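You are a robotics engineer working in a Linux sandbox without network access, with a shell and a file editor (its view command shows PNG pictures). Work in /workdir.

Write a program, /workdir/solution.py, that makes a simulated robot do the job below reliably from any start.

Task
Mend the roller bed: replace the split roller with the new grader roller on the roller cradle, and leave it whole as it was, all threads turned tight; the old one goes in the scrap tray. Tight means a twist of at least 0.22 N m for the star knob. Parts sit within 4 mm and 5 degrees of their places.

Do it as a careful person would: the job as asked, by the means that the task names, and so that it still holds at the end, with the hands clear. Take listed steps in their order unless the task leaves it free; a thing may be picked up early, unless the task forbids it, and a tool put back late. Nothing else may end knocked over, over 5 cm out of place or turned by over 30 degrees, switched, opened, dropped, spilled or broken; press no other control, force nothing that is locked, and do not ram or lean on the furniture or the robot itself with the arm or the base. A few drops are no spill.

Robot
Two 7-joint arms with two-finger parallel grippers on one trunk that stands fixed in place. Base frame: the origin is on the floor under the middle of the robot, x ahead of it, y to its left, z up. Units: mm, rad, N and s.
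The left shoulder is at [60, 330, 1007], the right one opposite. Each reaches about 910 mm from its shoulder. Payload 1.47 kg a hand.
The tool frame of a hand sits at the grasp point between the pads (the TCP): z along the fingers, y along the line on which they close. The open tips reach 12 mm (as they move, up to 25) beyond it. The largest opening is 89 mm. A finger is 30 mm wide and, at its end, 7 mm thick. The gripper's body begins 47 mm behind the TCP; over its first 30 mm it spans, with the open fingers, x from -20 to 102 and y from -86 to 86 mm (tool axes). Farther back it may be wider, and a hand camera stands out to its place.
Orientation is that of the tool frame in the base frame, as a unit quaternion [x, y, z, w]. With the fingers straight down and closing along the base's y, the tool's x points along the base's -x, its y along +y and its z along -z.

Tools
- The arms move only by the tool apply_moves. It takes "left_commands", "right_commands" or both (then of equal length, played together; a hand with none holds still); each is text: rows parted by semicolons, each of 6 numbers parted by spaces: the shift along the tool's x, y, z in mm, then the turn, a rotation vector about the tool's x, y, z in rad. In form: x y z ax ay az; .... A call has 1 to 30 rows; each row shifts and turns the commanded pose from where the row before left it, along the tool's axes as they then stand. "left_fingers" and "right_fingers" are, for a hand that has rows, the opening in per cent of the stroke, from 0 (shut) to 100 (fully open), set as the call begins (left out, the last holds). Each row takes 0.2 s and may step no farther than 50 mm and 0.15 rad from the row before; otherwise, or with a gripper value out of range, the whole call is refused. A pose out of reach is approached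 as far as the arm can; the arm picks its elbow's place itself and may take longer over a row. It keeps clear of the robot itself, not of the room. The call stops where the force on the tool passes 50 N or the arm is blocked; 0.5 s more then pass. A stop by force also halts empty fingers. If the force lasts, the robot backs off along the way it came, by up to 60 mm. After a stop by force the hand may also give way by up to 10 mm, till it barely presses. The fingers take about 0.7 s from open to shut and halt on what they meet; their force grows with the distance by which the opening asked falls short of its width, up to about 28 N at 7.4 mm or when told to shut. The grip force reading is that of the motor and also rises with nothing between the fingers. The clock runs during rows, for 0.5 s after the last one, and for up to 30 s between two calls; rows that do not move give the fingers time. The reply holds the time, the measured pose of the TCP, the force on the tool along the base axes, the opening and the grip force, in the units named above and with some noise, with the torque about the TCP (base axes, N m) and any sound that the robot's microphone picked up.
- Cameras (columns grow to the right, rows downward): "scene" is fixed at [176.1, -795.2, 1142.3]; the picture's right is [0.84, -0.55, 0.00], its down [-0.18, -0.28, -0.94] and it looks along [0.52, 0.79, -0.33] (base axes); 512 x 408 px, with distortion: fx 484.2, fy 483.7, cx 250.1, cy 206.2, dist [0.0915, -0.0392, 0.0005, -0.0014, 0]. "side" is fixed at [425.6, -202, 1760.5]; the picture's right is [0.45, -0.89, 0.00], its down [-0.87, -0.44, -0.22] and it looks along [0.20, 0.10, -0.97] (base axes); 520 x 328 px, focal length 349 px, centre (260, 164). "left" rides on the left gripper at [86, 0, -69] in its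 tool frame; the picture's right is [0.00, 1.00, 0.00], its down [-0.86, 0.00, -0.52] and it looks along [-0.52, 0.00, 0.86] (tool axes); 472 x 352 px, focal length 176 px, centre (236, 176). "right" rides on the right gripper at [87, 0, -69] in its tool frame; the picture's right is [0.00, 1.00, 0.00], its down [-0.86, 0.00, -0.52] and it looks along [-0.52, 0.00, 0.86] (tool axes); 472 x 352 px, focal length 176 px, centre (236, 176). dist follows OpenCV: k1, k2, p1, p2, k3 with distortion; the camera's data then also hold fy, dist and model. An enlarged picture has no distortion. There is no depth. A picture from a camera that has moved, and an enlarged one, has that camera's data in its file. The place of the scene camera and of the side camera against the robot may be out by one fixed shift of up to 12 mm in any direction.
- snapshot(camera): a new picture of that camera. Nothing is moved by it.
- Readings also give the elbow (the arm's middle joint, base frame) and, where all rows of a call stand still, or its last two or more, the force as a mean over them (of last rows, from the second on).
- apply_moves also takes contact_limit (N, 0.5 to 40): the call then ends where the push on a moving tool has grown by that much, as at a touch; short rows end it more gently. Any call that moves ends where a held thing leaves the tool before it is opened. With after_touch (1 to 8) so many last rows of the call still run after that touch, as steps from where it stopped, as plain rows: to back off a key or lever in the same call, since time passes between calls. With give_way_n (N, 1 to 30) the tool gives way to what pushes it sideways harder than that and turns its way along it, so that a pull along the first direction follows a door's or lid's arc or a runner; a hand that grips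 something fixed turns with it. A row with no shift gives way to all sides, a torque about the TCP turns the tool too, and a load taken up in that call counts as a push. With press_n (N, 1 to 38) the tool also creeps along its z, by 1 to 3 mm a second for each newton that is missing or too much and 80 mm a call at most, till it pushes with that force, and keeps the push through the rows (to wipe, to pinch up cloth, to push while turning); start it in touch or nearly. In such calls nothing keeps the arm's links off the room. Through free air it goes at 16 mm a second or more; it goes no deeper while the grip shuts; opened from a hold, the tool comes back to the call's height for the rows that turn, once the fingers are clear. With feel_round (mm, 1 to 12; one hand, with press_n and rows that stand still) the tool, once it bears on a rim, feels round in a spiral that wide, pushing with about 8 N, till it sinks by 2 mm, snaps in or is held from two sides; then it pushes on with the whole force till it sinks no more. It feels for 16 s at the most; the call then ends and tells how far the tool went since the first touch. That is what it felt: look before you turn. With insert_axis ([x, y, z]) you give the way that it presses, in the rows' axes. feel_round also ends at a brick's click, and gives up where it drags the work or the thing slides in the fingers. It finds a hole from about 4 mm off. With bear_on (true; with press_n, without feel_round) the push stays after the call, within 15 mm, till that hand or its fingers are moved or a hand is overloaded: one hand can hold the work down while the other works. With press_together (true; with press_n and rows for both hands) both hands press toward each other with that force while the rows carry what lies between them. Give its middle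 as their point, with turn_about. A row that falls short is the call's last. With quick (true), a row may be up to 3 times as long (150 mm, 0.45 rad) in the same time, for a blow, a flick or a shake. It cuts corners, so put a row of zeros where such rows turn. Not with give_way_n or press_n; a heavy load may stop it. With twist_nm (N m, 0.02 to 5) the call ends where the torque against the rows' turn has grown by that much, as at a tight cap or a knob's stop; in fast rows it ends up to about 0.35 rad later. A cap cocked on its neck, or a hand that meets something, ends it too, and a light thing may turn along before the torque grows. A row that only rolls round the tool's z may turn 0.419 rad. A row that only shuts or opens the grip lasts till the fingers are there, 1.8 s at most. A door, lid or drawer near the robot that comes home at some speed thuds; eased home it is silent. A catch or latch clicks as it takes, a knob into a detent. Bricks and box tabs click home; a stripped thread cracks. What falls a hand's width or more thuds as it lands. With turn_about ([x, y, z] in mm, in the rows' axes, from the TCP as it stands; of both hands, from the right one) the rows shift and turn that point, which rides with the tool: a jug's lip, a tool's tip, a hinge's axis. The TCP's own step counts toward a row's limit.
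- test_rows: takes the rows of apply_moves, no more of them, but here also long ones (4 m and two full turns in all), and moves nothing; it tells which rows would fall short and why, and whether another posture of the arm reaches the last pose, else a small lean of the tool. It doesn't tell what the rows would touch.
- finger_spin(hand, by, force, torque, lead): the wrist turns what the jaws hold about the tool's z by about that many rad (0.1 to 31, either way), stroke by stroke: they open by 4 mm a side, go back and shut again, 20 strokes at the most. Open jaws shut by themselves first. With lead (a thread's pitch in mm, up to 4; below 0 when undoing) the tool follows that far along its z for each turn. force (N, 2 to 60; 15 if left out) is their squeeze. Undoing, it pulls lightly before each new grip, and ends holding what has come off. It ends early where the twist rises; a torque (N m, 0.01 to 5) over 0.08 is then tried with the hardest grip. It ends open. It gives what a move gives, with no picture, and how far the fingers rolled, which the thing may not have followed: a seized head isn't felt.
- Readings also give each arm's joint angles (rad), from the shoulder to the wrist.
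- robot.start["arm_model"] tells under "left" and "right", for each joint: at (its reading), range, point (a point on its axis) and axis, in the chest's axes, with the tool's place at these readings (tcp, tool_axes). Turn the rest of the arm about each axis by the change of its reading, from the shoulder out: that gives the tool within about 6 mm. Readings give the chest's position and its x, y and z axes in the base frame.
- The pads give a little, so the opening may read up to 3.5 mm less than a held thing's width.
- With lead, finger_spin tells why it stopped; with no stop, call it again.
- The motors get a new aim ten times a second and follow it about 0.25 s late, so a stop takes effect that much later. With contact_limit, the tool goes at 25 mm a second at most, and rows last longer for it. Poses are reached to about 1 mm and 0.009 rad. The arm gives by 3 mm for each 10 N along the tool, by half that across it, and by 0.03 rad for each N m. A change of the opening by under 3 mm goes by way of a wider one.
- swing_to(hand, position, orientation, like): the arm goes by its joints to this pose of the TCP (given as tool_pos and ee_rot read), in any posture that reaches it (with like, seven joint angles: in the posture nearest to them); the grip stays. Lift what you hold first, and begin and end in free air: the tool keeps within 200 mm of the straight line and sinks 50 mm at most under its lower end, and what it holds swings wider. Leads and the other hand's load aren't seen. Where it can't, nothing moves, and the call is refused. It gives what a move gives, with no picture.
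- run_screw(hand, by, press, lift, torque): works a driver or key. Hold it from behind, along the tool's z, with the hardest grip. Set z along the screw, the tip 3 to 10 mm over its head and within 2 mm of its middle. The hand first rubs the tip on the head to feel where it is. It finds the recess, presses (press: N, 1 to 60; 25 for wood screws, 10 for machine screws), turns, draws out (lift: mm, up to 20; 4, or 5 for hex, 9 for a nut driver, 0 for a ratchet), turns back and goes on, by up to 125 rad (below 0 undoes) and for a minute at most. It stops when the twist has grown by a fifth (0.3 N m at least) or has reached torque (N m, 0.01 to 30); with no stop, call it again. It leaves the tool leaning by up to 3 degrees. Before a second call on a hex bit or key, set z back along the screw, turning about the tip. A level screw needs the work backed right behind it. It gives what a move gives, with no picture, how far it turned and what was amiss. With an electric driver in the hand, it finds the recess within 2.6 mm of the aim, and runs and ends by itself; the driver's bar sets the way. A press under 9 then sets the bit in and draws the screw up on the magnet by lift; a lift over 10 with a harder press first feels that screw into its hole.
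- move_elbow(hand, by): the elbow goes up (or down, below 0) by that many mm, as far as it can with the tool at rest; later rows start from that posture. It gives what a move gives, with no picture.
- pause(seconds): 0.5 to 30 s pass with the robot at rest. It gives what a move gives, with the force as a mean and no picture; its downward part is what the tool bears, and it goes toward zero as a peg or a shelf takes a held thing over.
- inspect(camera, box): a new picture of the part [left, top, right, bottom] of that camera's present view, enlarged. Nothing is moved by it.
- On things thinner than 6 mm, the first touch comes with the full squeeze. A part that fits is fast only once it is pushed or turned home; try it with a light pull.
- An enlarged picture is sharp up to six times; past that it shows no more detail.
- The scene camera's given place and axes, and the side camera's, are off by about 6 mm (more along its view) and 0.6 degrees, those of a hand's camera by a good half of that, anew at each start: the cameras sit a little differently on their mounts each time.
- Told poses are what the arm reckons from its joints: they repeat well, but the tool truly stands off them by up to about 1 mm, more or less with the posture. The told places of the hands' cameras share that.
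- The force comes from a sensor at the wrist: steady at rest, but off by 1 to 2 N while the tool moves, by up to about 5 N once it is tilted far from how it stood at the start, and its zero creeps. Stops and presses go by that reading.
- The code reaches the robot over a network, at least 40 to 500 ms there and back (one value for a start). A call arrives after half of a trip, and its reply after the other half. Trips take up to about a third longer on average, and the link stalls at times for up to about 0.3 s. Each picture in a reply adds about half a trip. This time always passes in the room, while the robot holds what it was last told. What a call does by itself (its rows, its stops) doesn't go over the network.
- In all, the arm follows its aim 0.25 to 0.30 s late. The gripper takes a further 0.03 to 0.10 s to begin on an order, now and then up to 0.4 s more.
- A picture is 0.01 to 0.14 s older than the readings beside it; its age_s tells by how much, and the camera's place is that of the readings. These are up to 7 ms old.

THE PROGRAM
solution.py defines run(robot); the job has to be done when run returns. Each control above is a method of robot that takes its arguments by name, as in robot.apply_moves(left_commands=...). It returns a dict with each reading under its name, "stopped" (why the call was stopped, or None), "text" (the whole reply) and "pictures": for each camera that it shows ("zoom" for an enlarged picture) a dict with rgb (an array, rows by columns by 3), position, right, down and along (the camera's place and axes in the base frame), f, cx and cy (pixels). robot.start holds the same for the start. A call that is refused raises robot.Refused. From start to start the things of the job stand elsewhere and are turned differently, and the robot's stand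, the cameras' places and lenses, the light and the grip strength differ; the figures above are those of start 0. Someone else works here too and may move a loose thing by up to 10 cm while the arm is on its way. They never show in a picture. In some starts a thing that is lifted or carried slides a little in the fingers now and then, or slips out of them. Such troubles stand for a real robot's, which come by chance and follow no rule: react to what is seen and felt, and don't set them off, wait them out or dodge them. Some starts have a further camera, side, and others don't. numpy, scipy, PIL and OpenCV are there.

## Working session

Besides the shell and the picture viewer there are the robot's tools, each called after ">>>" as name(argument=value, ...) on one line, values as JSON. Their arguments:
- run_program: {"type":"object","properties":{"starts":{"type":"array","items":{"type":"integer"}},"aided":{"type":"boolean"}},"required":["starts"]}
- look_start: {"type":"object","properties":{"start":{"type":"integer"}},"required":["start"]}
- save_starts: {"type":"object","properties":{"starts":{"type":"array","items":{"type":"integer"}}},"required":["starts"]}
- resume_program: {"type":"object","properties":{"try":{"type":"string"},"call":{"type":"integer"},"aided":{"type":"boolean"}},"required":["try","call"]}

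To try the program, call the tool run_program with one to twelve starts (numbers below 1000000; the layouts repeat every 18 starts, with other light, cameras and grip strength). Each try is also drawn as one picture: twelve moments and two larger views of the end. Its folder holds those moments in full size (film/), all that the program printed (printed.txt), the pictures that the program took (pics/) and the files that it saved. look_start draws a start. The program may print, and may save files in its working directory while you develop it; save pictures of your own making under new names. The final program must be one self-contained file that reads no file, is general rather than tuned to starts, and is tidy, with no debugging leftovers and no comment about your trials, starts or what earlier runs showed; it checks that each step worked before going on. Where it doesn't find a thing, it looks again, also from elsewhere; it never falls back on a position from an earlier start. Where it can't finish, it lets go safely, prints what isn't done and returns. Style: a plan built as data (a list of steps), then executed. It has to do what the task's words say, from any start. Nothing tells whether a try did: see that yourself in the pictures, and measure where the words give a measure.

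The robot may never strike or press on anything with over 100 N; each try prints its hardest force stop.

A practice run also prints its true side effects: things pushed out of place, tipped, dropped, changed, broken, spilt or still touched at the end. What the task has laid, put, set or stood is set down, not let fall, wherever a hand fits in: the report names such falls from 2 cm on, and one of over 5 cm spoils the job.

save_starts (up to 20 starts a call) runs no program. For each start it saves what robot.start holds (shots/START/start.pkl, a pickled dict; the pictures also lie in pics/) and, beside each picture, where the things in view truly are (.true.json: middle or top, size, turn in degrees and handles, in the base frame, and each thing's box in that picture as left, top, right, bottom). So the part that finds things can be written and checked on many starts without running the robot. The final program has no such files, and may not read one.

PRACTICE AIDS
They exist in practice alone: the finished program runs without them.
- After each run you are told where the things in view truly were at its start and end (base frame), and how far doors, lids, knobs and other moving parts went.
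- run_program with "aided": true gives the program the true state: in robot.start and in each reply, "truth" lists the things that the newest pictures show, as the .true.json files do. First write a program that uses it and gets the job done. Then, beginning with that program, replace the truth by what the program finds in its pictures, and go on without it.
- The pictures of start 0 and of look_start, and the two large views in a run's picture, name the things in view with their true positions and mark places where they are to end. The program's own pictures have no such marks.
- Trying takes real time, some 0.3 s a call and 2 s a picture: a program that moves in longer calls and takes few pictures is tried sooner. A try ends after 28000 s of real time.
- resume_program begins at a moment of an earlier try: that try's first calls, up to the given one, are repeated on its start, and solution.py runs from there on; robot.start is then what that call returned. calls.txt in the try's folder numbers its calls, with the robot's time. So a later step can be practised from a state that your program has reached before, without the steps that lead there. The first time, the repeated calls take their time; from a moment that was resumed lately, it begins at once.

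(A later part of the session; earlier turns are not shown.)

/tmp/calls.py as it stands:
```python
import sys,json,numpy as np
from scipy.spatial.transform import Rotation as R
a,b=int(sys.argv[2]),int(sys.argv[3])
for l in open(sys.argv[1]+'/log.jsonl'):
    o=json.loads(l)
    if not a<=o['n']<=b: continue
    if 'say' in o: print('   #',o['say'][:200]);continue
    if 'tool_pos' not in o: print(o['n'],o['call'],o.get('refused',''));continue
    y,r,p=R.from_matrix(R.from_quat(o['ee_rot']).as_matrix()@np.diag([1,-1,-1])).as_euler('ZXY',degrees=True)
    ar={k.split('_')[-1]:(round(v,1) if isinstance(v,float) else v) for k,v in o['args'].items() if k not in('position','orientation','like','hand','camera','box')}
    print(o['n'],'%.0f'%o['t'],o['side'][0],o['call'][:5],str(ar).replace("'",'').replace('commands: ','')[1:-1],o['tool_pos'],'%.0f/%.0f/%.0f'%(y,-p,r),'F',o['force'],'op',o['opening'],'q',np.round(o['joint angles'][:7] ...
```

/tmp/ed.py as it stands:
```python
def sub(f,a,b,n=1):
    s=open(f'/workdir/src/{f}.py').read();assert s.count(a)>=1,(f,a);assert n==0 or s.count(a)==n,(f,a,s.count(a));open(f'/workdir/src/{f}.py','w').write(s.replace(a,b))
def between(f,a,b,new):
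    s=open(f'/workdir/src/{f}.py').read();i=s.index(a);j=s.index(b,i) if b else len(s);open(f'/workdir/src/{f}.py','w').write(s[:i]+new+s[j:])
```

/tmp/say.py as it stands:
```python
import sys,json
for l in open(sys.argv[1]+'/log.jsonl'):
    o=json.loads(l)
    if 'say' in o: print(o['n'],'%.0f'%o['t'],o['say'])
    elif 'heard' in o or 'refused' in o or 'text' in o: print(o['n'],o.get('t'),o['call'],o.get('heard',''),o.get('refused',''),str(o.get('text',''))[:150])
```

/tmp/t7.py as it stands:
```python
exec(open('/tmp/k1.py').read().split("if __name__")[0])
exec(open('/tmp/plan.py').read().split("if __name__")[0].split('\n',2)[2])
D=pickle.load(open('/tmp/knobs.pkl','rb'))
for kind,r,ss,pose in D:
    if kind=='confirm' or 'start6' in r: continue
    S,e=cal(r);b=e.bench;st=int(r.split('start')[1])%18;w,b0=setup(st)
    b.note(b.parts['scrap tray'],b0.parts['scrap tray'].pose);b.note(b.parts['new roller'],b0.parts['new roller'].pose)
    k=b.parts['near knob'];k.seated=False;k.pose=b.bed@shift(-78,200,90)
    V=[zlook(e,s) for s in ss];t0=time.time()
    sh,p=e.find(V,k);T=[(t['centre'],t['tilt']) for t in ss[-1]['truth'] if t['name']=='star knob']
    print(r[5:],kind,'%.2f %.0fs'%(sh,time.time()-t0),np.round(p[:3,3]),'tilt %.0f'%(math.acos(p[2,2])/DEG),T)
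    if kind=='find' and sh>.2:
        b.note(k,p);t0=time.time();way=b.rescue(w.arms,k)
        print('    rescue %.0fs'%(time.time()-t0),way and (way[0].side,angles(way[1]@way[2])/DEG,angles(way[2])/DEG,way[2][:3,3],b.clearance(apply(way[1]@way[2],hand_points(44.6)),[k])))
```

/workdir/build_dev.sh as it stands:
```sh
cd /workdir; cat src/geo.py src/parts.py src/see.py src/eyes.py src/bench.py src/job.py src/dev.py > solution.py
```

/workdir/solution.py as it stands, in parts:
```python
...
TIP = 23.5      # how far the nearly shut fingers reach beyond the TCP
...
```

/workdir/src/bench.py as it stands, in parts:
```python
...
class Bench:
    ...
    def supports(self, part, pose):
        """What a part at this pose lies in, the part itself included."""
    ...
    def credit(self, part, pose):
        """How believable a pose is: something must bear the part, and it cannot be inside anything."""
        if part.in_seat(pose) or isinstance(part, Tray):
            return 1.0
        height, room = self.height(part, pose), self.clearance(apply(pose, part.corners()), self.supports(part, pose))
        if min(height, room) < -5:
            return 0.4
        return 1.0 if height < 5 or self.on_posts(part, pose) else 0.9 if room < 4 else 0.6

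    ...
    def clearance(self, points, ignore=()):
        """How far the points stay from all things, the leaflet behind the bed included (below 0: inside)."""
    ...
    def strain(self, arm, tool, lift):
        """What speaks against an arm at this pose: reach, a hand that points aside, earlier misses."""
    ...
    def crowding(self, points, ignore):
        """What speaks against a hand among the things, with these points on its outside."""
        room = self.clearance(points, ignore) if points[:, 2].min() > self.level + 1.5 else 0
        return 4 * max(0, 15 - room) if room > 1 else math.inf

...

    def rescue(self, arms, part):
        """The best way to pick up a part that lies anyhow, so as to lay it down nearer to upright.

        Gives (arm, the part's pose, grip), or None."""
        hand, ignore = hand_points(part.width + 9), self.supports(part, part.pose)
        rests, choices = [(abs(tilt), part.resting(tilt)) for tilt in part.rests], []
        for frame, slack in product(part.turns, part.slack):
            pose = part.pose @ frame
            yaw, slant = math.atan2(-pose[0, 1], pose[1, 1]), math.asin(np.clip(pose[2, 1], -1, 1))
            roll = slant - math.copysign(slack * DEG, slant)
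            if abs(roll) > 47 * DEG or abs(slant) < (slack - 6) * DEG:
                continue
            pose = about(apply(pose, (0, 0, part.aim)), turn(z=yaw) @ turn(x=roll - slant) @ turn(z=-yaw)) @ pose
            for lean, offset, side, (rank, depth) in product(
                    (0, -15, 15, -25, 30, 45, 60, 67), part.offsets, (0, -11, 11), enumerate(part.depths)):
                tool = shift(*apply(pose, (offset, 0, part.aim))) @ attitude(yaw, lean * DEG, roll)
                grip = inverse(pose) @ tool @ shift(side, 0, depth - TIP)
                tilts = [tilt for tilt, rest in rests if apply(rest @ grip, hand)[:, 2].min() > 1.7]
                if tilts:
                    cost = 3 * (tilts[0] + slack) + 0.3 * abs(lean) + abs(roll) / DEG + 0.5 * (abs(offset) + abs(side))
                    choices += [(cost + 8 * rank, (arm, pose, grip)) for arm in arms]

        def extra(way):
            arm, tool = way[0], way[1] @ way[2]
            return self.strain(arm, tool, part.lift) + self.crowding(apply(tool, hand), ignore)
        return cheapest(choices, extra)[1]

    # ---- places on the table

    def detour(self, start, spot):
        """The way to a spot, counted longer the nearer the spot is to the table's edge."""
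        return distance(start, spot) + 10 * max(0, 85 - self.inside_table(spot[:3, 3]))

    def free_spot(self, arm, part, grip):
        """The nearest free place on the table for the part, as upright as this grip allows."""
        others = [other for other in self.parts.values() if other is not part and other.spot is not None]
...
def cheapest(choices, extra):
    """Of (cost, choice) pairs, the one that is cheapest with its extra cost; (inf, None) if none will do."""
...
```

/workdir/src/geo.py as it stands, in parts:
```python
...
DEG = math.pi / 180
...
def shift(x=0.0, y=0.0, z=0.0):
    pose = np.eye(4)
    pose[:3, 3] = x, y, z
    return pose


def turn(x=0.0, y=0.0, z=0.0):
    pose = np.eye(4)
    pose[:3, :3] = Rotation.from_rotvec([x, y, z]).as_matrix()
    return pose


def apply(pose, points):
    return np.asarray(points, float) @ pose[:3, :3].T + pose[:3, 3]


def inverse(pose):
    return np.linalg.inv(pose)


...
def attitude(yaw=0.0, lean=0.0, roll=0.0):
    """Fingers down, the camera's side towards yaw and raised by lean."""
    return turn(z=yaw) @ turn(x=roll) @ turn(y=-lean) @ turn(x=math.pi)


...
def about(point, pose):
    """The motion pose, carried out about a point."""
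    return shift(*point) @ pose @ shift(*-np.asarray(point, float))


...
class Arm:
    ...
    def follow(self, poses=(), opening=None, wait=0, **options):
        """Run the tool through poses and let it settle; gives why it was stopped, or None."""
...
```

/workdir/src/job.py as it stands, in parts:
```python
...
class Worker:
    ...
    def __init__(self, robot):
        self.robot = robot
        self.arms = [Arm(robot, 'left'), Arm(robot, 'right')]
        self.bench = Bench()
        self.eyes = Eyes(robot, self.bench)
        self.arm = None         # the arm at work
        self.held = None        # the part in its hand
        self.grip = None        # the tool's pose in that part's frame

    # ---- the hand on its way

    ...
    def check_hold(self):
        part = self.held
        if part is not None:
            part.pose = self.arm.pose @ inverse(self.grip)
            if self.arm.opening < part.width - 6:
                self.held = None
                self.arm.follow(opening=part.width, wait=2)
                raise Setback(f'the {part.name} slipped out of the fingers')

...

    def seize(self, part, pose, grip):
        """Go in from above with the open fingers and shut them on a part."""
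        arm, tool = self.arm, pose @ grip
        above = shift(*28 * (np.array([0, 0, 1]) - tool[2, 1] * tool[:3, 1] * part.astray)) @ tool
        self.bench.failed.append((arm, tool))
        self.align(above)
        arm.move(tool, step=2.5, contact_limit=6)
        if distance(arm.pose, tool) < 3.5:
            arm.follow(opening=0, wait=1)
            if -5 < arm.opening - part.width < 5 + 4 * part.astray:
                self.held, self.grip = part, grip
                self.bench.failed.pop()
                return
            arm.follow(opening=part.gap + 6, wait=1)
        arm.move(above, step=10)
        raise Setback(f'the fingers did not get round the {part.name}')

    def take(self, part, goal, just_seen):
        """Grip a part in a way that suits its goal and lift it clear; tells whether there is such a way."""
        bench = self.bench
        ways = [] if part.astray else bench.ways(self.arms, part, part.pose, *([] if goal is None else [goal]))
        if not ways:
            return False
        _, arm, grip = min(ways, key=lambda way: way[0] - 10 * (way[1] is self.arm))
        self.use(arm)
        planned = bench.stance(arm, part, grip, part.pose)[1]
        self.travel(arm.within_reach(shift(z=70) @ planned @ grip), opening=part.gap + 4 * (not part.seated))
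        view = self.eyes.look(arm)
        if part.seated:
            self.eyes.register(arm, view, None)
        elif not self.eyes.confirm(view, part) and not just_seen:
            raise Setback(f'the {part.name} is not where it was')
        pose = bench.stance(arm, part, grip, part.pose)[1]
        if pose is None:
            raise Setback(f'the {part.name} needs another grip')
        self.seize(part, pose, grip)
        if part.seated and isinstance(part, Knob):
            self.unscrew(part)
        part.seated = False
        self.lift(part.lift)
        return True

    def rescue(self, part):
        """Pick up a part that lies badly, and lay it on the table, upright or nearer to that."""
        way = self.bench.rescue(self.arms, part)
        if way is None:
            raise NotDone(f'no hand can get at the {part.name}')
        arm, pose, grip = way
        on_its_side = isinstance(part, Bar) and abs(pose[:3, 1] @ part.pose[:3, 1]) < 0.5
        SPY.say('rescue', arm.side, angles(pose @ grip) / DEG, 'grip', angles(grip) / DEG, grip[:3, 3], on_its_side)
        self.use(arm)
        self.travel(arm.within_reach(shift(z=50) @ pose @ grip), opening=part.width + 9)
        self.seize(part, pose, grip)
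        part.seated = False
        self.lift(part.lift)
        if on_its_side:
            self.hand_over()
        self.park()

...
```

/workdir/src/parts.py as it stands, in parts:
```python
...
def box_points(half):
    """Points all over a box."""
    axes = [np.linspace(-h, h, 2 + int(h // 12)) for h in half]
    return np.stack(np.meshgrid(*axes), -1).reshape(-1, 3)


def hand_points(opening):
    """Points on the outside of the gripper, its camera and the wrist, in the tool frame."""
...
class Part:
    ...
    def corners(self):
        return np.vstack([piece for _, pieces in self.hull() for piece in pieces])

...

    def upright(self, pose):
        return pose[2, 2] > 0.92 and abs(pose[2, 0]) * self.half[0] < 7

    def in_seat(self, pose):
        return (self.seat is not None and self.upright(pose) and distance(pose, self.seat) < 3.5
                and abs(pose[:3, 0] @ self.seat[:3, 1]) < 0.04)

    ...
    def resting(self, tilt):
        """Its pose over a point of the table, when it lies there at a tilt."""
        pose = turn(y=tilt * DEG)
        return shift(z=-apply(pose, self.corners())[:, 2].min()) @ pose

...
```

```bash
cd /workdir && python - <<'E'
exec(open('/tmp/ed.py').read())
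between('bench',"    def rescue(","    # ---- places on the table",'''    def rescue(self, arms, part):
        """The best way to pick up a part that lies anyhow, so as to lay it down nearer to upright.

        Gives (arm, the part's pose, grip, its width there), or None."""
        rests, choices = [(abs(tilt), part.resting(tilt)) for tilt in part.rests], []
        for (aim, width), frame, slack in product(part.holds(), part.turns, part.slack):
            pose, hand = part.pose @ frame, hand_points(width + 9)
            yaw, slant = math.atan2(-pose[0, 1], pose[1, 1]), math.asin(np.clip(pose[2, 1], -1, 1))
            roll = slant - math.copysign(slack * DEG, slant)
            if abs(roll) > 47 * DEG or abs(slant) < (slack - 6) * DEG:
                continue
            pose = about(apply(pose, (0, 0, aim)), turn(z=yaw) @ turn(x=roll - slant) @ turn(z=-yaw)) @ pose
            for lean, offset, side, (rank, depth) in product(
                    (0, -15, 15, -25, 30, 45, 60, 67), part.offsets, (0, -11, 11), enumerate(part.depths)):
                tool = shift(*apply(pose, (offset, 0, aim))) @ attitude(yaw, lean * DEG, roll)
                grip = inverse(pose) @ tool @ shift(side, 0, depth - TIP)
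                tilts = [tilt for tilt, rest in rests if apply(rest @ grip, hand)[:, 2].min() > 1.7]
                if tilts:
                    cost = 3 * (tilts[0] + slack) + 0.3 * abs(lean) + abs(roll) / DEG + 0.5 * (abs(offset) + abs(side))
                    choices += [(cost + 8 * rank + 20 * (part.width - width), (arm, pose, grip, width)) for arm in arms]
        ignore = self.supports(part, part.pose)

        def extra(way):
            arm, pose, grip, width = way
            fingers = apply(pose @ grip, hand_points(width + 9))
            return self.strain(arm, pose @ grip, part.lift) + self.crowding(fingers, ignore)
        return cheapest(choices, extra)[1]

''')
sub('parts','''    def upright(self, pose):
''','''    def holds(self):
        """The heights on it at which the fingers can get a hold, each with its width there."""
        return [(self.aim, self.width)]

    def upright(self, pose):
''')
sub('parts','''    def in_seat(self, pose):
        """On its stud''','''    def holds(self):
        """By its head, or else by its boss."""
        return super().holds() + [(-9.0, 20.6)]

    def in_seat(self, pose):
        """On its stud''')
sub('bench',"""        height, room = self.height(part, pose), self.clearance(apply(pose, part.corners()), self.supports(part, pose))
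""","""        points = apply(pose, np.vstack([part.corners(), box_points(np.multiply(part.half, 0.5))]))
        height, room = self.height(part, pose), self.clearance(points, self.supports(part, pose))
""")
sub('job',"    def seize(self, part, pose, grip):","    def seize(self, part, pose, grip, width):")
sub('job',"""            if -5 < arm.opening - part.width < 5 + 4 * part.astray:
                self.held, self.grip = part, grip
""","""            if -5 < arm.opening - width < 5 + 3 * part.astray:
                self.held, self.grip, self.width = part, grip, width
""")
sub('job',"arm.follow(opening=part.gap + 6, wait=1)","arm.follow(opening=width + 12, wait=1)")
sub('job',"""        self.seize(part, pose, grip)
        if part.seated and""","""        self.seize(part, pose, grip, part.width)
        if part.seated and""")
sub('job',"        arm, pose, grip = way\n","        arm, pose, grip, width = way\n")
sub('job',"""opening=part.width + 9)
        self.seize(part, pose, grip)
""","""opening=width + 9)
        self.seize(part, pose, grip, width)
""")
sub('job',"if self.arm.opening < part.width - 6:","if self.arm.opening < self.width - 6:")
sub('job',"self.arm.follow(opening=part.width, wait=2)","self.arm.follow(opening=self.width, wait=2)")
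sub('job',"        self.grip = None        # the tool's pose in that part's frame\n","        self.grip = None        # the tool's pose in that part's frame\n        self.width = 0.0        # of that part, where it is held\n")
E
sed -i 's/hand_points(44.6)/hand_points(way[3]+9)/' /tmp/t7.py; python /tmp/t7.py; python /tmp/plan.py $(seq 0 17)
```

```text
016_start0 false 0.09 3s [746. -41. 784.] tilt 50 [([319.0, -71.0, 12.0], 180), ([748.0, -50.0, 822.0], 0)]
016_start1 find 0.68 4s [589. 236. 756.] tilt 60 [([588.0, 236.0, 756.0], 60), ([748.0, 50.0, 822.0], 0)]
    rescue 1s ('left', array([-24.91,  30.  ,  -3.14]), array([  0.  , -29.69,   0.  ]), array([ 8.17,  0.  , 20.33]), np.float64(16.879573580651876))
016_start1 find 0.29 4s [671. -13. 788.] tilt 141 [([671.0, -13.0, 788.0], 146), ([748.0, 50.0, 822.0], 0)]
    rescue 7s ('right', array([87.9 , 15.  ,  0.67]), array([ -0.  , 157.21,   0.  ]), array([-18.08,  -0.  , -23.64]), np.float64(2.1500720623373297))
016_start1 find 0.26 3s [671. -13. 789.] tilt 141 [([671.0, -13.0, 788.0], 146), ([748.0, 50.0, 822.0], 0)]
    rescue 7s ('right', array([87.34, 15.  ,  3.38]), array([ -0.  , 156.84,   0.  ]), array([-18.18,   0.  , -23.52]), np.float64(1.591626989228267))
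016_start1 false 0.22 3s [671. -10. 787.] tilt 124 [([671.0, -13.0, 788.0], 146), ([748.0, 50.0, 822.0], 0)]
016_start12 find 0.39 3s [669.  -7. 786.] tilt 25 [([670.0, -8.0, 788.0], 29), ([748.0, 50.0, 822.0], 0)]
    rescue 6s ('right', array([84.43, 45.  , -2.73]), array([ 0., 24., -0.]), array([ 1.71, -0.  , 29.2 ]), np.float64(1.0339738912538508))
017_start3 false 0.69 3s [ 599. -203.  752.] tilt 2 [([599.0, -203.0, 752.0], 0), ([748.0, 50.0, 822.0], 0)]
017_start3 find 0.76 3s [ 615. -442.  759.] tilt 90 [([615.0, -442.0, 758.0], 90), ([748.0, 50.0, 822.0], 0)]
    rescue 1s ('right', array([-0.95, 67.  ,  4.39]), array([  0.  , -22.77,  -0.  ]), array([16.53,  0.  , 16.96]), np.float64(35.44969587178585))
0 9s b175 fb r l30 r-0 s15 (26,-180,0) | nb r l-0 r-0 s118 (-13,-228,0) | fn r l25 h65 (-65,192,0) | nn l l-0 h140 (-65,264,0) | S r-0 | N l10
1 7s b251 fb l l30 r0 s15 (39,-180,0) | nb r l-0 r-0 s65 (-13,-228,0) | fn l l35 h70 (-52,192,0) | nn l l-0 h140 (-65,264,0) | S r-0 | N l-0
2 8s b191 fb l l30 r0 s15 (39,-180,0) | nb r l-0 r-0 s65 (-13,-228,0) | fn l l20 h60 (78,360,0) | nn l l-0 h140 (-65,348,0) | S r-0 | N l-0
3 7s b175 fb l l30 r0 s15 (26,-180,0) | nb r l-0 r-0 s65 (-13,-228,0) | fn l l25 h65 (-65,192,0) | nn l l-0 h140 (-65,264,0) | S r-0 | N l-0
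4 9s b190 fb l l30 r0 s15 (39,-180,0) | nb r l-0 r-0 s65 (-13,-228,0) | fn l l20 h60 (130,144,0) | nn l l-0 h140 (-65,372,0) | S r-0 | N l-0
5 11s b175 fb r l30 r-0 s15 (26,-180,0) | nb r l-0 r-0 s118 (-13,-228,0) | fn r l25 h65 (65,-432,0) | nn r l-0 h140 (-65,-432,0) | S r-0 | N l10
6 7s b215 fb l l30 r0 s15 (39,-180,0) | nb r l-0 r-0 s65 (-13,-228,0) | fn l l25 h65 (-65,180,0) | nn l l-0 h140 (-65,252,0) | S r-0 | N l10
7 6s b300 fb l l35 r5 s3 (65,-180,0) | nb l l-0 r-0 s110 (-13,432,0) | fn l l25 h55 (130,168,0) | nn l l15 h140 (-78,-240,0) | S r30 | N l-0
8 8s b260 fb l l30 r0 s25 (78,-180,0) | nb r l-0 r-0 s35 (-13,-228,0) | fn l l20 h70 (-78,204,0) | nn l l-0 h140 (-78,276,0) | S r10 | N l-0
9 9s b245 fb l l30 r0 s15 (39,-180,0) | nb r l-0 r-0 s65 (-13,-228,0) | fn l l20 h60 (130,156,0) | nn l l-0 h140 (26,408,0) | S r-0 | N l-0
10 6s b195 fb l l-0 r-0 s8 (0,-180,0) | nb l l-0 r-0 s157 (-65,444,90) | fn l l15 h80 (130,12,0) | nn l l-0 h140 (-65,180,0) | S r15 | N l-0
11 8s b175 fb l l30 r0 s25 (26,-180,0) | nb r l-0 r-0 s35 (-13,-228,0) | fn l l15 h65 (-65,180,0) | nn l l-0 h140 (-65,252,0) | S r10 | N l-0
12 8s b300 fb l l30 r0 s15 (39,-180,0) | nb r l-0 r-0 s65 (-13,-228,0) | fn l l15 h50 (-65,192,0) | nn l l-0 h140 (-65,348,0) | S r-0 | N l-0
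13 8s b235 fb l l30 r0 s25 (78,-180,0) | nb r l-0 r-0 s35 (-13,-228,0) | fn l l20 h70 (-13,180,0) | nn l l-0 h140 (-78,180,0) | S r10 | N l10
14 9s b230 fb r l35 r-0 s8 (65,-180,0) | nb r l-0 r-0 s93 (-13,-228,0) | fn l l25 h55 (130,180,0) | nn l l-0 h140 (91,252,0) | S r-0 | N l-0
15 9s b250 fb r l35 r-0 s8 (65,-180,0) | nb r l-0 r-0 s93 (-13,-228,0) | fn l l20 h45 (130,156,0) | nn l l-0 h140 (104,360,0) | S r-0 | N l-0
16 10s b175 fb l l30 r0 s25 (26,-180,0) | nb r l-0 r-0 s35 (-13,-228,0) | fn l l20 h70 (130,144,0) | nn r l-0 h140 (-65,-432,0) | S r10 | N l-0
17 9s b249 fb l l30 r0 s15 (39,-180,0) | nb r l-0 r-0 s65 (-13,-228,0) | fn l l20 h60 (130,156,0) | nn l l-0 h140 (65,192,0) | S r-0 | N l-0
```

```bash
cd /workdir && python - <<'E'
exec(open('/tmp/ed.py').read())
sub('parts','''        """The heights on it at which the fingers can get a hold, each with its width there."""
        return [(self.aim, self.width)]
''','''        """Where the fingers can get a hold: the height on it, its width there, and how deep they may go."""
        return [(self.aim, self.width, self.depths)]
''')
sub('parts',"[(-9.0, 20.6)]","[(-9.0, 20.6, (4, 1))]")
sub('bench',"for (aim, width), frame, slack in","for (aim, width, depths), frame, slack in")
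sub('bench',"enumerate(part.depths)","enumerate(depths)")
E
python /tmp/t7.py | grep rescue; sh build_dev.sh; python -c "import ast;ast.parse(open('solution.py').read())"; python -m pyflakes solution.py 2>/dev/null | head
```

```text
    rescue 1s ('left', array([-24.91,  30.  ,  -3.14]), array([  0.  , -29.69,   0.  ]), array([ 8.17,  0.  , 20.33]), np.float64(16.879573580651876))
    rescue 6s ('left', array([-103.91,   30.  ,    1.96]), array([  -0.  , -110.84,    0.  ]), array([ 17.12,   0.  , -27.28]), np.float64(1.1886592838611474))
    rescue 6s ('right', array([87.34, 15.  , -8.62]), array([ -0.  , 156.84,   0.  ]), array([-18.96,   0.  , -25.36]), np.float64(1.2544986867340917))
    rescue 6s ('right', array([84.43, 45.  , -2.73]), array([ 0., 24., -0.]), array([ 1.71, -0.  , 29.2 ]), np.float64(1.0339738912538508))
    rescue 0s ('right', array([-0.95, 67.  ,  4.39]), array([  0.  , -22.77,  -0.  ]), array([16.53,  0.  , 16.96]), np.float64(35.44969587178585))
```

>>> run_program(starts=[3,4,8,9,13,15,16,17], aided=true)

```text
start 3: the program ran to its end; ended at 993 s after 488 calls; force stops 0; side effects: none; picture: runs/018_start3/film.png
truly, at the start (base frame, mm): grader roller middle [670.0, 140.0, 785.0], turned -90.0 degrees; grader roller middle [670.0, 80.0, 785.0], turned -90.0 degrees; grader roller middle [764.0, 297.0, 785.0], turned -109.0 degrees; grader roller middle [670.0, -40.0, 785.0], turned -90.0 degrees; keeper bar middle [592.0, 50.0, 800.0], turned -90.0 degrees; keeper bar middle [748.0, 50.0, 800.0], turned -90.0 degrees; star knob middle [592.0, 50.0, 822.0], turned -90.0 degrees; star knob middle [748.0, 50.0, 822.0], turned -90.0 degrees; split roller middle [670.0, 20.0, 785.0], turned -90.0 degrees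; scrap tray top [670.0, -290.0, 744.0], turned -90.0 degrees
truly, at the end (base frame, mm): grader roller middle [670.0, 140.0, 785.0], turned -90.0 degrees; grader roller middle [671.0, 80.0, 785.0], turned -90.0 degrees; grader roller middle [671.0, 20.0, 785.0], turned -90.0 degrees; grader roller middle [670.0, -40.0, 785.0], turned -90.0 degrees; keeper bar middle [592.0, 50.0, 800.0], turned -90.0 degrees; keeper bar middle [749.0, 51.0, 800.0], turned -90.0 degrees; star knob middle [592.0, 50.0, 822.0], turned 47.0 degrees; star knob middle [748.0, 50.0, 822.0], turned -14.0 degrees; split roller middle [671.0, -296.0, 769.0], turned -90.0 degrees; scrap tray top [670.0, -290.0, 744.0], turned -90.0 degrees; scrap tray middle [670.0, -290.0, 760.0], turned -90.0 degrees; roller cradle middle [777.0, 335.0, 765.0], turned -109.0 degrees
The roller bed is mended.

start 4: the program ran to its end; ended at 986 s after 519 calls; force stops 0; side effects: none; picture: runs/018_start4/film.png
truly, at the start (base frame, mm): grader roller middle [670.0, 140.0, 785.0], turned -90.0 degrees; grader roller middle [670.0, 80.0, 785.0], turned -90.0 degrees; grader roller middle [702.0, 321.0, 785.0], turned -117.0 degrees; grader roller middle [670.0, -40.0, 785.0], turned -90.0 degrees; keeper bar middle [592.0, 50.0, 800.0], turned -90.0 degrees; keeper bar middle [748.0, 50.0, 800.0], turned -90.0 degrees; star knob middle [592.0, 50.0, 822.0], turned -90.0 degrees; star knob middle [748.0, 50.0, 822.0], turned -90.0 degrees; split roller middle [670.0, 20.0, 785.0], turned -90.0 degrees; scrap tray top [670.0, -290.0, 744.0], turned -90.0 degrees; scrap tray middle [670.0, -290.0, 760.0], turned -90.0 degrees
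truly, at the end (base frame, mm): grader roller middle [670.0, 140.0, 785.0], turned -90.0 degrees; grader roller middle [671.0, 81.0, 785.0], turned -90.0 degrees; grader roller middle [671.0, 20.0, 785.0], turned -90.0 degrees; grader roller middle [670.0, -40.0, 785.0], turned -90.0 degrees; keeper bar middle [592.0, 51.0, 800.0], turned -90.0 degrees; keeper bar middle [748.0, 51.0, 800.0], turned -90.0 degrees; star knob middle [592.0, 50.0, 822.0], turned 166.0 degrees; star knob middle [748.0, 50.0, 822.0], turned -80.0 degrees; split roller middle [670.0, -285.0, 769.0], turned -90.0 degrees; scrap tray top [670.0, -290.0, 744.0], turned -90.0 degrees; roller cradle middle [721.0, 358.0, 765.0], turned -117.0 degrees; scrap tray middle [670.0, -290.0, 760.0], turned -90.0 degrees
The roller bed is mended.

start 8: the program ran to its end; ended at 1053 s after 467 calls; force stops 0; side effects: none; picture: runs/018_start8/film.png
truly, at the start (base frame, mm): grader roller middle [670.0, 190.0, 785.0], turned -90.0 degrees; grader roller middle [670.0, 130.0, 785.0], turned -90.0 degrees; grader roller middle [720.0, 308.0, 785.0], turned -97.0 degrees; grader roller middle [670.0, 10.0, 785.0], turned -90.0 degrees; keeper bar middle [592.0, 100.0, 800.0], turned -90.0 degrees; keeper bar middle [748.0, 100.0, 800.0], turned -90.0 degrees; star knob middle [592.0, 100.0, 822.0], turned -90.0 degrees; star knob middle [748.0, 100.0, 822.0], turned -90.0 degrees; split roller middle [670.0, 70.0, 785.0], turned -90.0 degrees; scrap tray top [670.0, -240.0, 744.0], turned -90.0 degrees; scrap tray middle [670.0, -240.0, 760.0], turned -90.0 degrees
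truly, at the end (base frame, mm): grader roller middle [670.0, 190.0, 785.0], turned -90.0 degrees; grader roller middle [670.0, 129.0, 785.0], turned -90.0 degrees; grader roller middle [670.0, 69.0, 785.0], turned -90.0 degrees; grader roller middle [670.0, 10.0, 785.0], turned -90.0 degrees; keeper bar middle [592.0, 101.0, 800.0], turned -90.0 degrees; keeper bar middle [749.0, 100.0, 800.0], turned -90.0 degrees; star knob middle [592.0, 100.0, 822.0], turned -10.0 degrees; star knob middle [748.0, 100.0, 822.0], turned -123.0 degrees; split roller middle [671.0, -246.0, 769.0], turned -90.0 degrees; scrap tray top [670.0, -240.0, 744.0], turned -90.0 degrees; roller cradle middle [725.0, 349.0, 765.0], turned -97.0 degrees; scrap tray middle [670.0, -240.0, 760.0], turned -90.0 degrees
The roller bed is mended.

start 9: the program ran to its end; ended at 974 s after 497 calls; force stops 0; side effects: none; picture: runs/018_start9/film.png
truly, at the start (base frame, mm): grader roller middle [670.0, 140.0, 785.0], turned -90.0 degrees; grader roller middle [670.0, 80.0, 785.0], turned -90.0 degrees; grader roller middle [654.0, 314.0, 785.0], turned -105.0 degrees; grader roller middle [670.0, -40.0, 785.0], turned -90.0 degrees; keeper bar middle [592.0, 50.0, 800.0], turned -90.0 degrees; keeper bar middle [748.0, 50.0, 800.0], turned -90.0 degrees; star knob middle [592.0, 50.0, 822.0], turned -90.0 degrees; star knob middle [748.0, 50.0, 822.0], turned -90.0 degrees; split roller middle [670.0, 20.0, 785.0], turned -90.0 degrees; scrap tray top [670.0, -290.0, 744.0], turned -90.0 degrees; scrap tray middle [670.0, -290.0, 760.0], turned -90.0 degrees
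truly, at the end (base frame, mm): grader roller middle [670.0, 140.0, 785.0], turned -90.0 degrees; grader roller middle [671.0, 80.0, 785.0], turned -90.0 degrees; grader roller middle [671.0, 20.0, 785.0], turned -90.0 degrees; grader roller middle [670.0, -40.0, 785.0], turned -90.0 degrees; keeper bar middle [592.0, 50.0, 800.0], turned -90.0 degrees; keeper bar middle [748.0, 51.0, 800.0], turned -90.0 degrees; star knob middle [592.0, 50.0, 822.0], turned 7.0 degrees; star knob middle [748.0, 50.0, 822.0], turned -59.0 degrees; split roller middle [670.0, -285.0, 769.0], turned -90.0 degrees; scrap tray top [670.0, -290.0, 744.0], turned -90.0 degrees; roller cradle middle [664.0, 353.0, 765.0], turned -105.0 degrees; scrap tray middle [670.0, -290.0, 760.0], turned -90.0 degrees
The roller bed is mended.

start 13: the program ran to its end; ended at 1220 s after 554 calls; force stops 0; side effects: none; picture: runs/018_start13/film.png
truly, at the start (base frame, mm): grader roller middle [670.0, 190.0, 785.0], turned -90.0 degrees; grader roller middle [670.0, 130.0, 785.0], turned -90.0 degrees; grader roller middle [776.0, 376.0, 785.0], turned -72.0 degrees; grader roller middle [670.0, 10.0, 785.0], turned -90.0 degrees; keeper bar middle [592.0, 100.0, 800.0], turned -90.0 degrees; keeper bar middle [748.0, 100.0, 800.0], turned -90.0 degrees; star knob middle [592.0, 100.0, 822.0], turned -90.0 degrees; star knob middle [748.0, 100.0, 822.0], turned -90.0 degrees; split roller middle [670.0, 70.0, 785.0], turned -90.0 degrees; scrap tray top [670.0, -240.0, 744.0], turned -90.0 degrees
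truly, at the end (base frame, mm): grader roller middle [670.0, 190.0, 785.0], turned -90.0 degrees; grader roller middle [670.0, 131.0, 785.0], turned -90.0 degrees; grader roller middle [671.0, 70.0, 785.0], turned -90.0 degrees; grader roller middle [670.0, 10.0, 785.0], turned -90.0 degrees; keeper bar middle [592.0, 101.0, 800.0], turned -90.0 degrees; keeper bar middle [748.0, 100.0, 800.0], turned -90.0 degrees; star knob middle [592.0, 100.0, 822.0], turned 11.0 degrees; star knob middle [748.0, 100.0, 822.0], turned 25.0 degrees; split roller middle [670.0, -235.0, 769.0], turned -89.0 degrees; scrap tray top [670.0, -240.0, 744.0], turned -90.0 degrees; roller cradle middle [763.0, 415.0, 765.0], turned -72.0 degrees; scrap tray middle [670.0, -240.0, 760.0], turned -90.0 degrees
Setback: the fingers did not get round the far bar.
The roller bed is mended.

start 15: the program ran to its end; ended at 1129 s after 527 calls; force stops 0; side effects: none; picture: runs/018_start15/film.png
truly, at the start (base frame, mm): grader roller middle [670.0, 90.0, 785.0], turned -90.0 degrees; grader roller middle [670.0, 30.0, 785.0], turned -90.0 degrees; grader roller middle [672.0, 274.0, 785.0], turned -53.0 degrees; grader roller middle [670.0, -90.0, 785.0], turned -90.0 degrees; keeper bar middle [592.0, 0.0, 800.0], turned -90.0 degrees; keeper bar middle [748.0, 0.0, 800.0], turned -90.0 degrees; star knob middle [592.0, 0.0, 822.0], turned -90.0 degrees; star knob middle [748.0, 0.0, 822.0], turned -90.0 degrees; split roller middle [670.0, -30.0, 785.0], turned -90.0 degrees; scrap tray top [670.0, -340.0, 744.0], turned -90.0 degrees; roller cradle middle [648.0, 307.0, 765.0], turned -53.0 degrees; scrap tray middle [670.0, -340.0, 760.0], turned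 -90.0 degrees
truly, at the end (base frame, mm): grader roller middle [670.0, 90.0, 785.0], turned -90.0 degrees; grader roller middle [670.0, 29.0, 785.0], turned -90.0 degrees; grader roller middle [671.0, -30.0, 785.0], turned -90.0 degrees; grader roller middle [670.0, -90.0, 785.0], turned -90.0 degrees; keeper bar middle [592.0, 0.0, 800.0], turned -90.0 degrees; keeper bar middle [748.0, 0.0, 800.0], turned -90.0 degrees; star knob middle [592.0, 0.0, 822.0], turned 1.0 degrees; star knob middle [748.0, 0.0, 822.0], turned -80.0 degrees; split roller middle [670.0, -335.0, 769.0], turned -90.0 degrees; scrap tray top [670.0, -340.0, 744.0], turned -90.0 degrees; scrap tray middle [670.0, -340.0, 760.0], turned -90.0 degrees; roller cradle middle [648.0, 307.0, 765.0], turned -53.0 degrees
The roller bed is mended.

start 16: the program ran to its end; ended at 973 s after 520 calls; force stops 0; side effects: none; picture: runs/018_start16/film.png
truly, at the start (base frame, mm): grader roller middle [670.0, 190.0, 785.0], turned -90.0 degrees; grader roller middle [670.0, 130.0, 785.0], turned -90.0 degrees; grader roller middle [659.0, 396.0, 785.0], turned -85.0 degrees; grader roller middle [670.0, 10.0, 785.0], turned -90.0 degrees; keeper bar middle [592.0, 100.0, 800.0], turned -90.0 degrees; keeper bar middle [748.0, 100.0, 800.0], turned -90.0 degrees; star knob middle [592.0, 100.0, 822.0], turned -90.0 degrees; star knob middle [748.0, 100.0, 822.0], turned -90.0 degrees; split roller middle [670.0, 70.0, 785.0], turned -90.0 degrees; scrap tray top [670.0, -240.0, 744.0], turned -90.0 degrees; scrap tray middle [670.0, -240.0, 760.0], turned -90.0 degrees
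truly, at the end (base frame, mm): grader roller middle [670.0, 190.0, 785.0], turned -90.0 degrees; grader roller middle [671.0, 130.0, 785.0], turned -90.0 degrees; grader roller middle [671.0, 70.0, 785.0], turned -90.0 degrees; grader roller middle [670.0, 10.0, 785.0], turned -90.0 degrees; keeper bar middle [592.0, 100.0, 800.0], turned -90.0 degrees; keeper bar middle [749.0, 100.0, 800.0], turned -90.0 degrees; star knob middle [592.0, 100.0, 822.0], turned -61.0 degrees; star knob middle [748.0, 100.0, 822.0], turned 9.0 degrees; split roller middle [670.0, -234.0, 769.0], turned -90.0 degrees; scrap tray top [670.0, -240.0, 744.0], turned -90.0 degrees; roller cradle middle [656.0, 437.0, 765.0], turned -85.0 degrees; scrap tray middle [670.0, -240.0, 760.0], turned -90.0 degrees
Setback: the fingers did not get round the near knob.
The roller bed is mended.

start 17: the program ran to its end; ended at 1046 s after 523 calls; force stops 0; side effects: none; picture: runs/018_start17/film.png
truly, at the start (base frame, mm): grader roller middle [670.0, 140.0, 785.0], turned -90.0 degrees; grader roller middle [670.0, 80.0, 785.0], turned -90.0 degrees; grader roller middle [632.0, 334.0, 785.0], turned -115.0 degrees; grader roller middle [670.0, -40.0, 785.0], turned -90.0 degrees; keeper bar middle [592.0, 50.0, 800.0], turned -90.0 degrees; keeper bar middle [748.0, 50.0, 800.0], turned -90.0 degrees; star knob middle [592.0, 50.0, 822.0], turned -90.0 degrees; star knob middle [748.0, 50.0, 822.0], turned -90.0 degrees; split roller middle [670.0, 20.0, 785.0], turned -90.0 degrees; scrap tray top [670.0, -290.0, 744.0], turned -90.0 degrees; roller cradle middle [649.0, 371.0, 765.0], turned -115.0 degrees
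truly, at the end (base frame, mm): grader roller middle [670.0, 140.0, 785.0], turned -90.0 degrees; grader roller middle [671.0, 80.0, 785.0], turned -90.0 degrees; grader roller middle [671.0, 20.0, 785.0], turned -90.0 degrees; grader roller middle [670.0, -40.0, 785.0], turned -90.0 degrees; keeper bar middle [592.0, 49.0, 800.0], turned -90.0 degrees; keeper bar middle [749.0, 49.0, 800.0], turned -90.0 degrees; star knob middle [592.0, 50.0, 822.0], turned -1.0 degrees; star knob middle [748.0, 50.0, 822.0], turned -73.0 degrees; split roller middle [670.0, -285.0, 769.0], turned -91.0 degrees; scrap tray top [670.0, -290.0, 744.0], turned -90.0 degrees; roller cradle middle [649.0, 371.0, 765.0], turned -115.0 degrees; scrap tray middle [670.0, -290.0, 760.0], turned -90.0 degrees
The roller bed is mended.
```

```bash
cd /workdir && for s in 13 16; do n=$(python /tmp/say.py runs/018_start$s | grep SETBACK | head -1 | cut -d' ' -f1); python /tmp/calls.py runs/018_start$s $((n-12)) $((n+1)) | cut -c1-220; done; cat > /tmp/stats.py <<'E'
import sys,json,glob,re,collections,numpy as np
S=collections.defaultdict(list)
for r in sys.argv[1:]:
    for l in open(r+'/log.jsonl'):
        o=json.loads(l)
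        if 'say' in o:
            t=o['say'];w=t.split()
            if w[0] in('confirm','find'): S[w[0]+' '+w[2]+(' '+w[3] if w[0]=='find' else '')].append(float(w[4 if w[0]=='find' else 3]))
            elif w[0]=='in': S['in hand '+w[3]].append(float(w[4]))
            elif w[0]=='register': S['register'].append(float(w[1]))
            elif w[0]=='insert': S['insert '+w[2]].append(float(w[6]))
            elif w[0]=='on': S['on stud'].append(float(w[2]))
            elif w[0]=='tight': S['tight '+w[1]].append(json.loads(t[t.index('['):])[2])
        elif 'force' in o:
            f=np.linalg.norm(o['force']);S['force'].append(f)
            if f>25: print(r,o['n'],'force',o['force'])
            if 'heard' in o: print(r,o['n'],o['heard'])
            if 'text' in o: print(r,o['n'],str(o['text'])[:170])
        elif 'refused' in o: print(r,o['n'],o['refused'][:150])
for k in sorted(S): print(k,len(S[k]),np.round(np.percentile(S[k],[0,10,50,90,100]),2).tolist())
E
python /tmp/stats.py runs/018_*
```

```text
284 631 l apply limit: 6, 13 [669.5, 70.4, 790.5] 0/10/0 F [0.1, 0.0, -1.1] op 29.2 q [0.2, 0.8, 0.3, 1.5, -0.4, 0.8, 0.7] stopped in row 13 (left hand): the force on the tool changed by as muc  
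   # insert new roller 0 0 left 0.64 [0.1, 0.0, -1.1]
285 633 l apply fingers: 49.5, 2 [669.7, 70.3, 790.5] 0/10/0 F [0.3, -0.3, 0.7] op 43.6 q [0.2, 0.8, 0.3, 1.5, -0.4, 0.8, 0.7]   
286 635 l apply 5 [669.9, 70.0, 815.1] 0/10/0 F [0.5, -0.3, 0.0] op 43.6 q [0.2, 0.7, 0.3, 1.5, -0.4, 0.8, 0.7]   
287 636 l apply 3 [670.3, 70.3, 861.1] 0/10/0 F [0.7, -0.3, 0.2] op 43.6 q [0.2, 0.7, 0.4, 1.5, -0.4, 0.9, 0.6]   
288 pause 
289 snapshot 
   # confirm new roller 0.77 [670.72, 70.55, 785.64] 0.55
   # STEP put the far keeper bar back
290 641 l apply fingers: 29.8, 8 [749.0, -79.4, 857.6] 0/30/-0 F [0.7, -0.4, 0.2] op 26.4 q [0.5, 1.1, 0.2, 0.9, -0.6, 0.8, 0.9]   
291 642 l apply 2 [750.6, -80.0, 842.2] -0/30/-0 F [0.4, -0.3, 0.1] op 26.4 q [0.5, 1.1, 0.2, 0.8, -0.6, 0.8, 0.9]   
292 pause 
293 snapshot 
   # confirm far bar 0.85 [749.34, -79.45, 750.34] 0.03
294 646 l apply 4 [750.2, -79.2, 799.6] 0/30/0 F [0.5, -0.7, 0.3] op 26.4 q [0.5, 1.2, 0.1, 0.8, -0.6, 0.7, 0.9]   
295 649 l apply limit: 6, 13 [751.1, -80.5, 789.1] -0/30/-0 F [-0.1, -0.5, 1.5] op 26.4 q [0.5, 1.2, 0.1, 0.8, -0.6, 0.7, 0.9] stopped in row 9 (left hand): the force on the tool changed by as much  
296 650 l apply 3 [749.7, -77.8, 799.8] 1/30/0 F [0.3, -0.6, -0.2] op 26.4 q [0.5, 1.2, 0.1, 0.8, -0.6, 0.8, 0.9]   
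   # SETBACK the fingers did not get round the far bar
297 652 l apply 4 [749.7, -78.7, 860.8] 1/30/0 F [0.3, -0.4, 0.1] op 26.4 q [0.5, 1.1, 0.2, 0.8, -0.6, 0.8, 0.9]   
428 784 l apply nm: 0.3, 12 [746.2, 98.1, 841.0] 45/15/0 F [-4.5, 1.6, 1.5] op 35.2 q [0.5, 1.0, -0.3, 0.9, -0.0, 1.1, 1.2] stopped in row 2 (left hand): the torque grew by the amount asked; the  
   # tight True [-0.06, -0.25, -0.32]
429 785 l apply fingers: 54.1, 2 [746.3, 98.1, 841.1] 46/15/0 F [-0.5, -0.3, 0.3] op 48.0 q [0.5, 1.0, -0.3, 0.9, -0.0, 1.1, 1.2]   
430 787 l apply 4 [746.4, 97.9, 860.8] 46/15/0 F [-0.6, -0.4, 0.2] op 48.0 q [0.5, 1.0, -0.3, 0.9, -0.0, 1.2, 1.2]   
   # STEP screw the near star knob on tight
431 788 l apply 4 [746.4, 98.9, 941.0] 46/15/0 F [-0.2, -0.4, 0.0] op 48.0 q [0.5, 1.0, -0.3, 0.6, -0.0, 1.4, 1.2]   
432 790 l swing  [520.2, 560.5, 1009.4] 26/-0/0 F [-0.2, -0.5, -0.2] op 48.0 q [-0.1, 0.1, -0.3, 1.8, 0.0, 1.2, -0.0]   
433 794 r apply fingers: 56.3, 12 [605.7, -334.4, 838.3] -90/-0/0 F [0.1, -0.4, 0.7] op 50.4 q [0.2, 0.4, -0.2, 1.9, 0.1, 0.8, 1.5]   
434 pause 
435 snapshot 
   # confirm near knob 0.76 [605.77, -333.24, 752.69] -48.8
436 797 r apply 4 [606.2, -333.6, 795.8] -89/-0/-0 F [0.0, -0.9, 0.5] op 50.4 q [0.2, 0.5, -0.2, 1.9, 0.1, 0.8, 1.5]   
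437 800 r apply limit: 6, 13 [606.5, -333.4, 768.7] -89/-0/-0 F [-0.1, -0.4, 0.4] op 50.4 q [0.2, 0.5, -0.2, 1.9, 0.1, 0.7, 1.4]   
438 802 r apply fingers: 0.0, 2 [606.6, -333.4, 768.7] -89/-0/-0 F [0.0, -0.5, 0.8] op 0.0 q [0.2, 0.5, -0.2, 1.9, 0.1, 0.7, 1.4]   
439 803 r apply fingers: 53.6, 2 [606.6, -333.4, 768.7] -89/-0/-0 F [0.0, -0.5, 0.7] op 48.0 q [0.2, 0.5, -0.2, 1.9, 0.1, 0.7, 1.4]   
440 804 r apply 4 [605.6, -334.0, 795.1] -89/0/0 F [0.2, -0.4, 0.5] op 48.0 q [0.2, 0.5, -0.2, 1.9, 0.1, 0.7, 1.5]   
   # SETBACK the fingers did not get round the near knob
441 806 r apply 3 [605.3, -333.2, 823.2] -89/0/0 F [0.1, -0.6, 0.4] op 48.0 q [0.2, 0.4, -0.2, 1.9, 0.1, 0.8, 1.5]   
confirm bar 49 [0.54, 0.64, 0.86, 0.88, 0.91]
confirm knob 35 [0.65, 0.69, 0.76, 0.79, 0.8]
confirm roller 24 [0.7, 0.73, 0.8, 0.83, 0.84]
find bar 1 1 [0.68, 0.68, 0.68, 0.68, 0.68]
find bar 3 1 [0.84, 0.84, 0.84, 0.84, 0.84]
find knob 1 1 [0.73, 0.73, 0.73, 0.73, 0.73]
find knob 3 1 [0.79, 0.79, 0.79, 0.79, 0.79]
find roller 1 8 [0.83, 0.84, 0.86, 0.86, 0.87]
find roller 2 8 [0.49, 0.69, 0.8, 0.81, 0.82]
find roller 3 8 [0.77, 0.83, 0.86, 0.88, 0.89]
find tray 1 23 [0.03, 0.14, 0.74, 0.87, 0.9]
find tray 2 8 [0.58, 0.6, 0.62, 0.68, 0.72]
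find tray 3 8 [0.51, 0.54, 0.61, 0.63, 0.64]
force 3290 [0.0, 0.37, 0.91, 3.61, 16.83]
in hand bar 32 [0.65, 0.68, 0.76, 0.81, 0.83]
in hand knob 36 [0.56, 0.6, 0.66, 0.72, 0.74]
in hand roller 16 [0.44, 0.47, 0.51, 0.57, 0.59]
insert bar 16 [-1.62, -1.1, -0.06, 0.86, 3.05]
insert roller 8 [-0.61, -0.46, -0.06, 0.56, 0.64]
on stud 16 [-1.6, -1.29, -0.81, -0.69, -0.52]
register 81 [0.61, 0.74, 0.82, 0.85, 0.89]
tight False 1 [0.76, 0.76, 0.76, 0.76, 0.76]
tight True 16 [-0.7, -0.62, -0.47, 0.02, 0.19]
```

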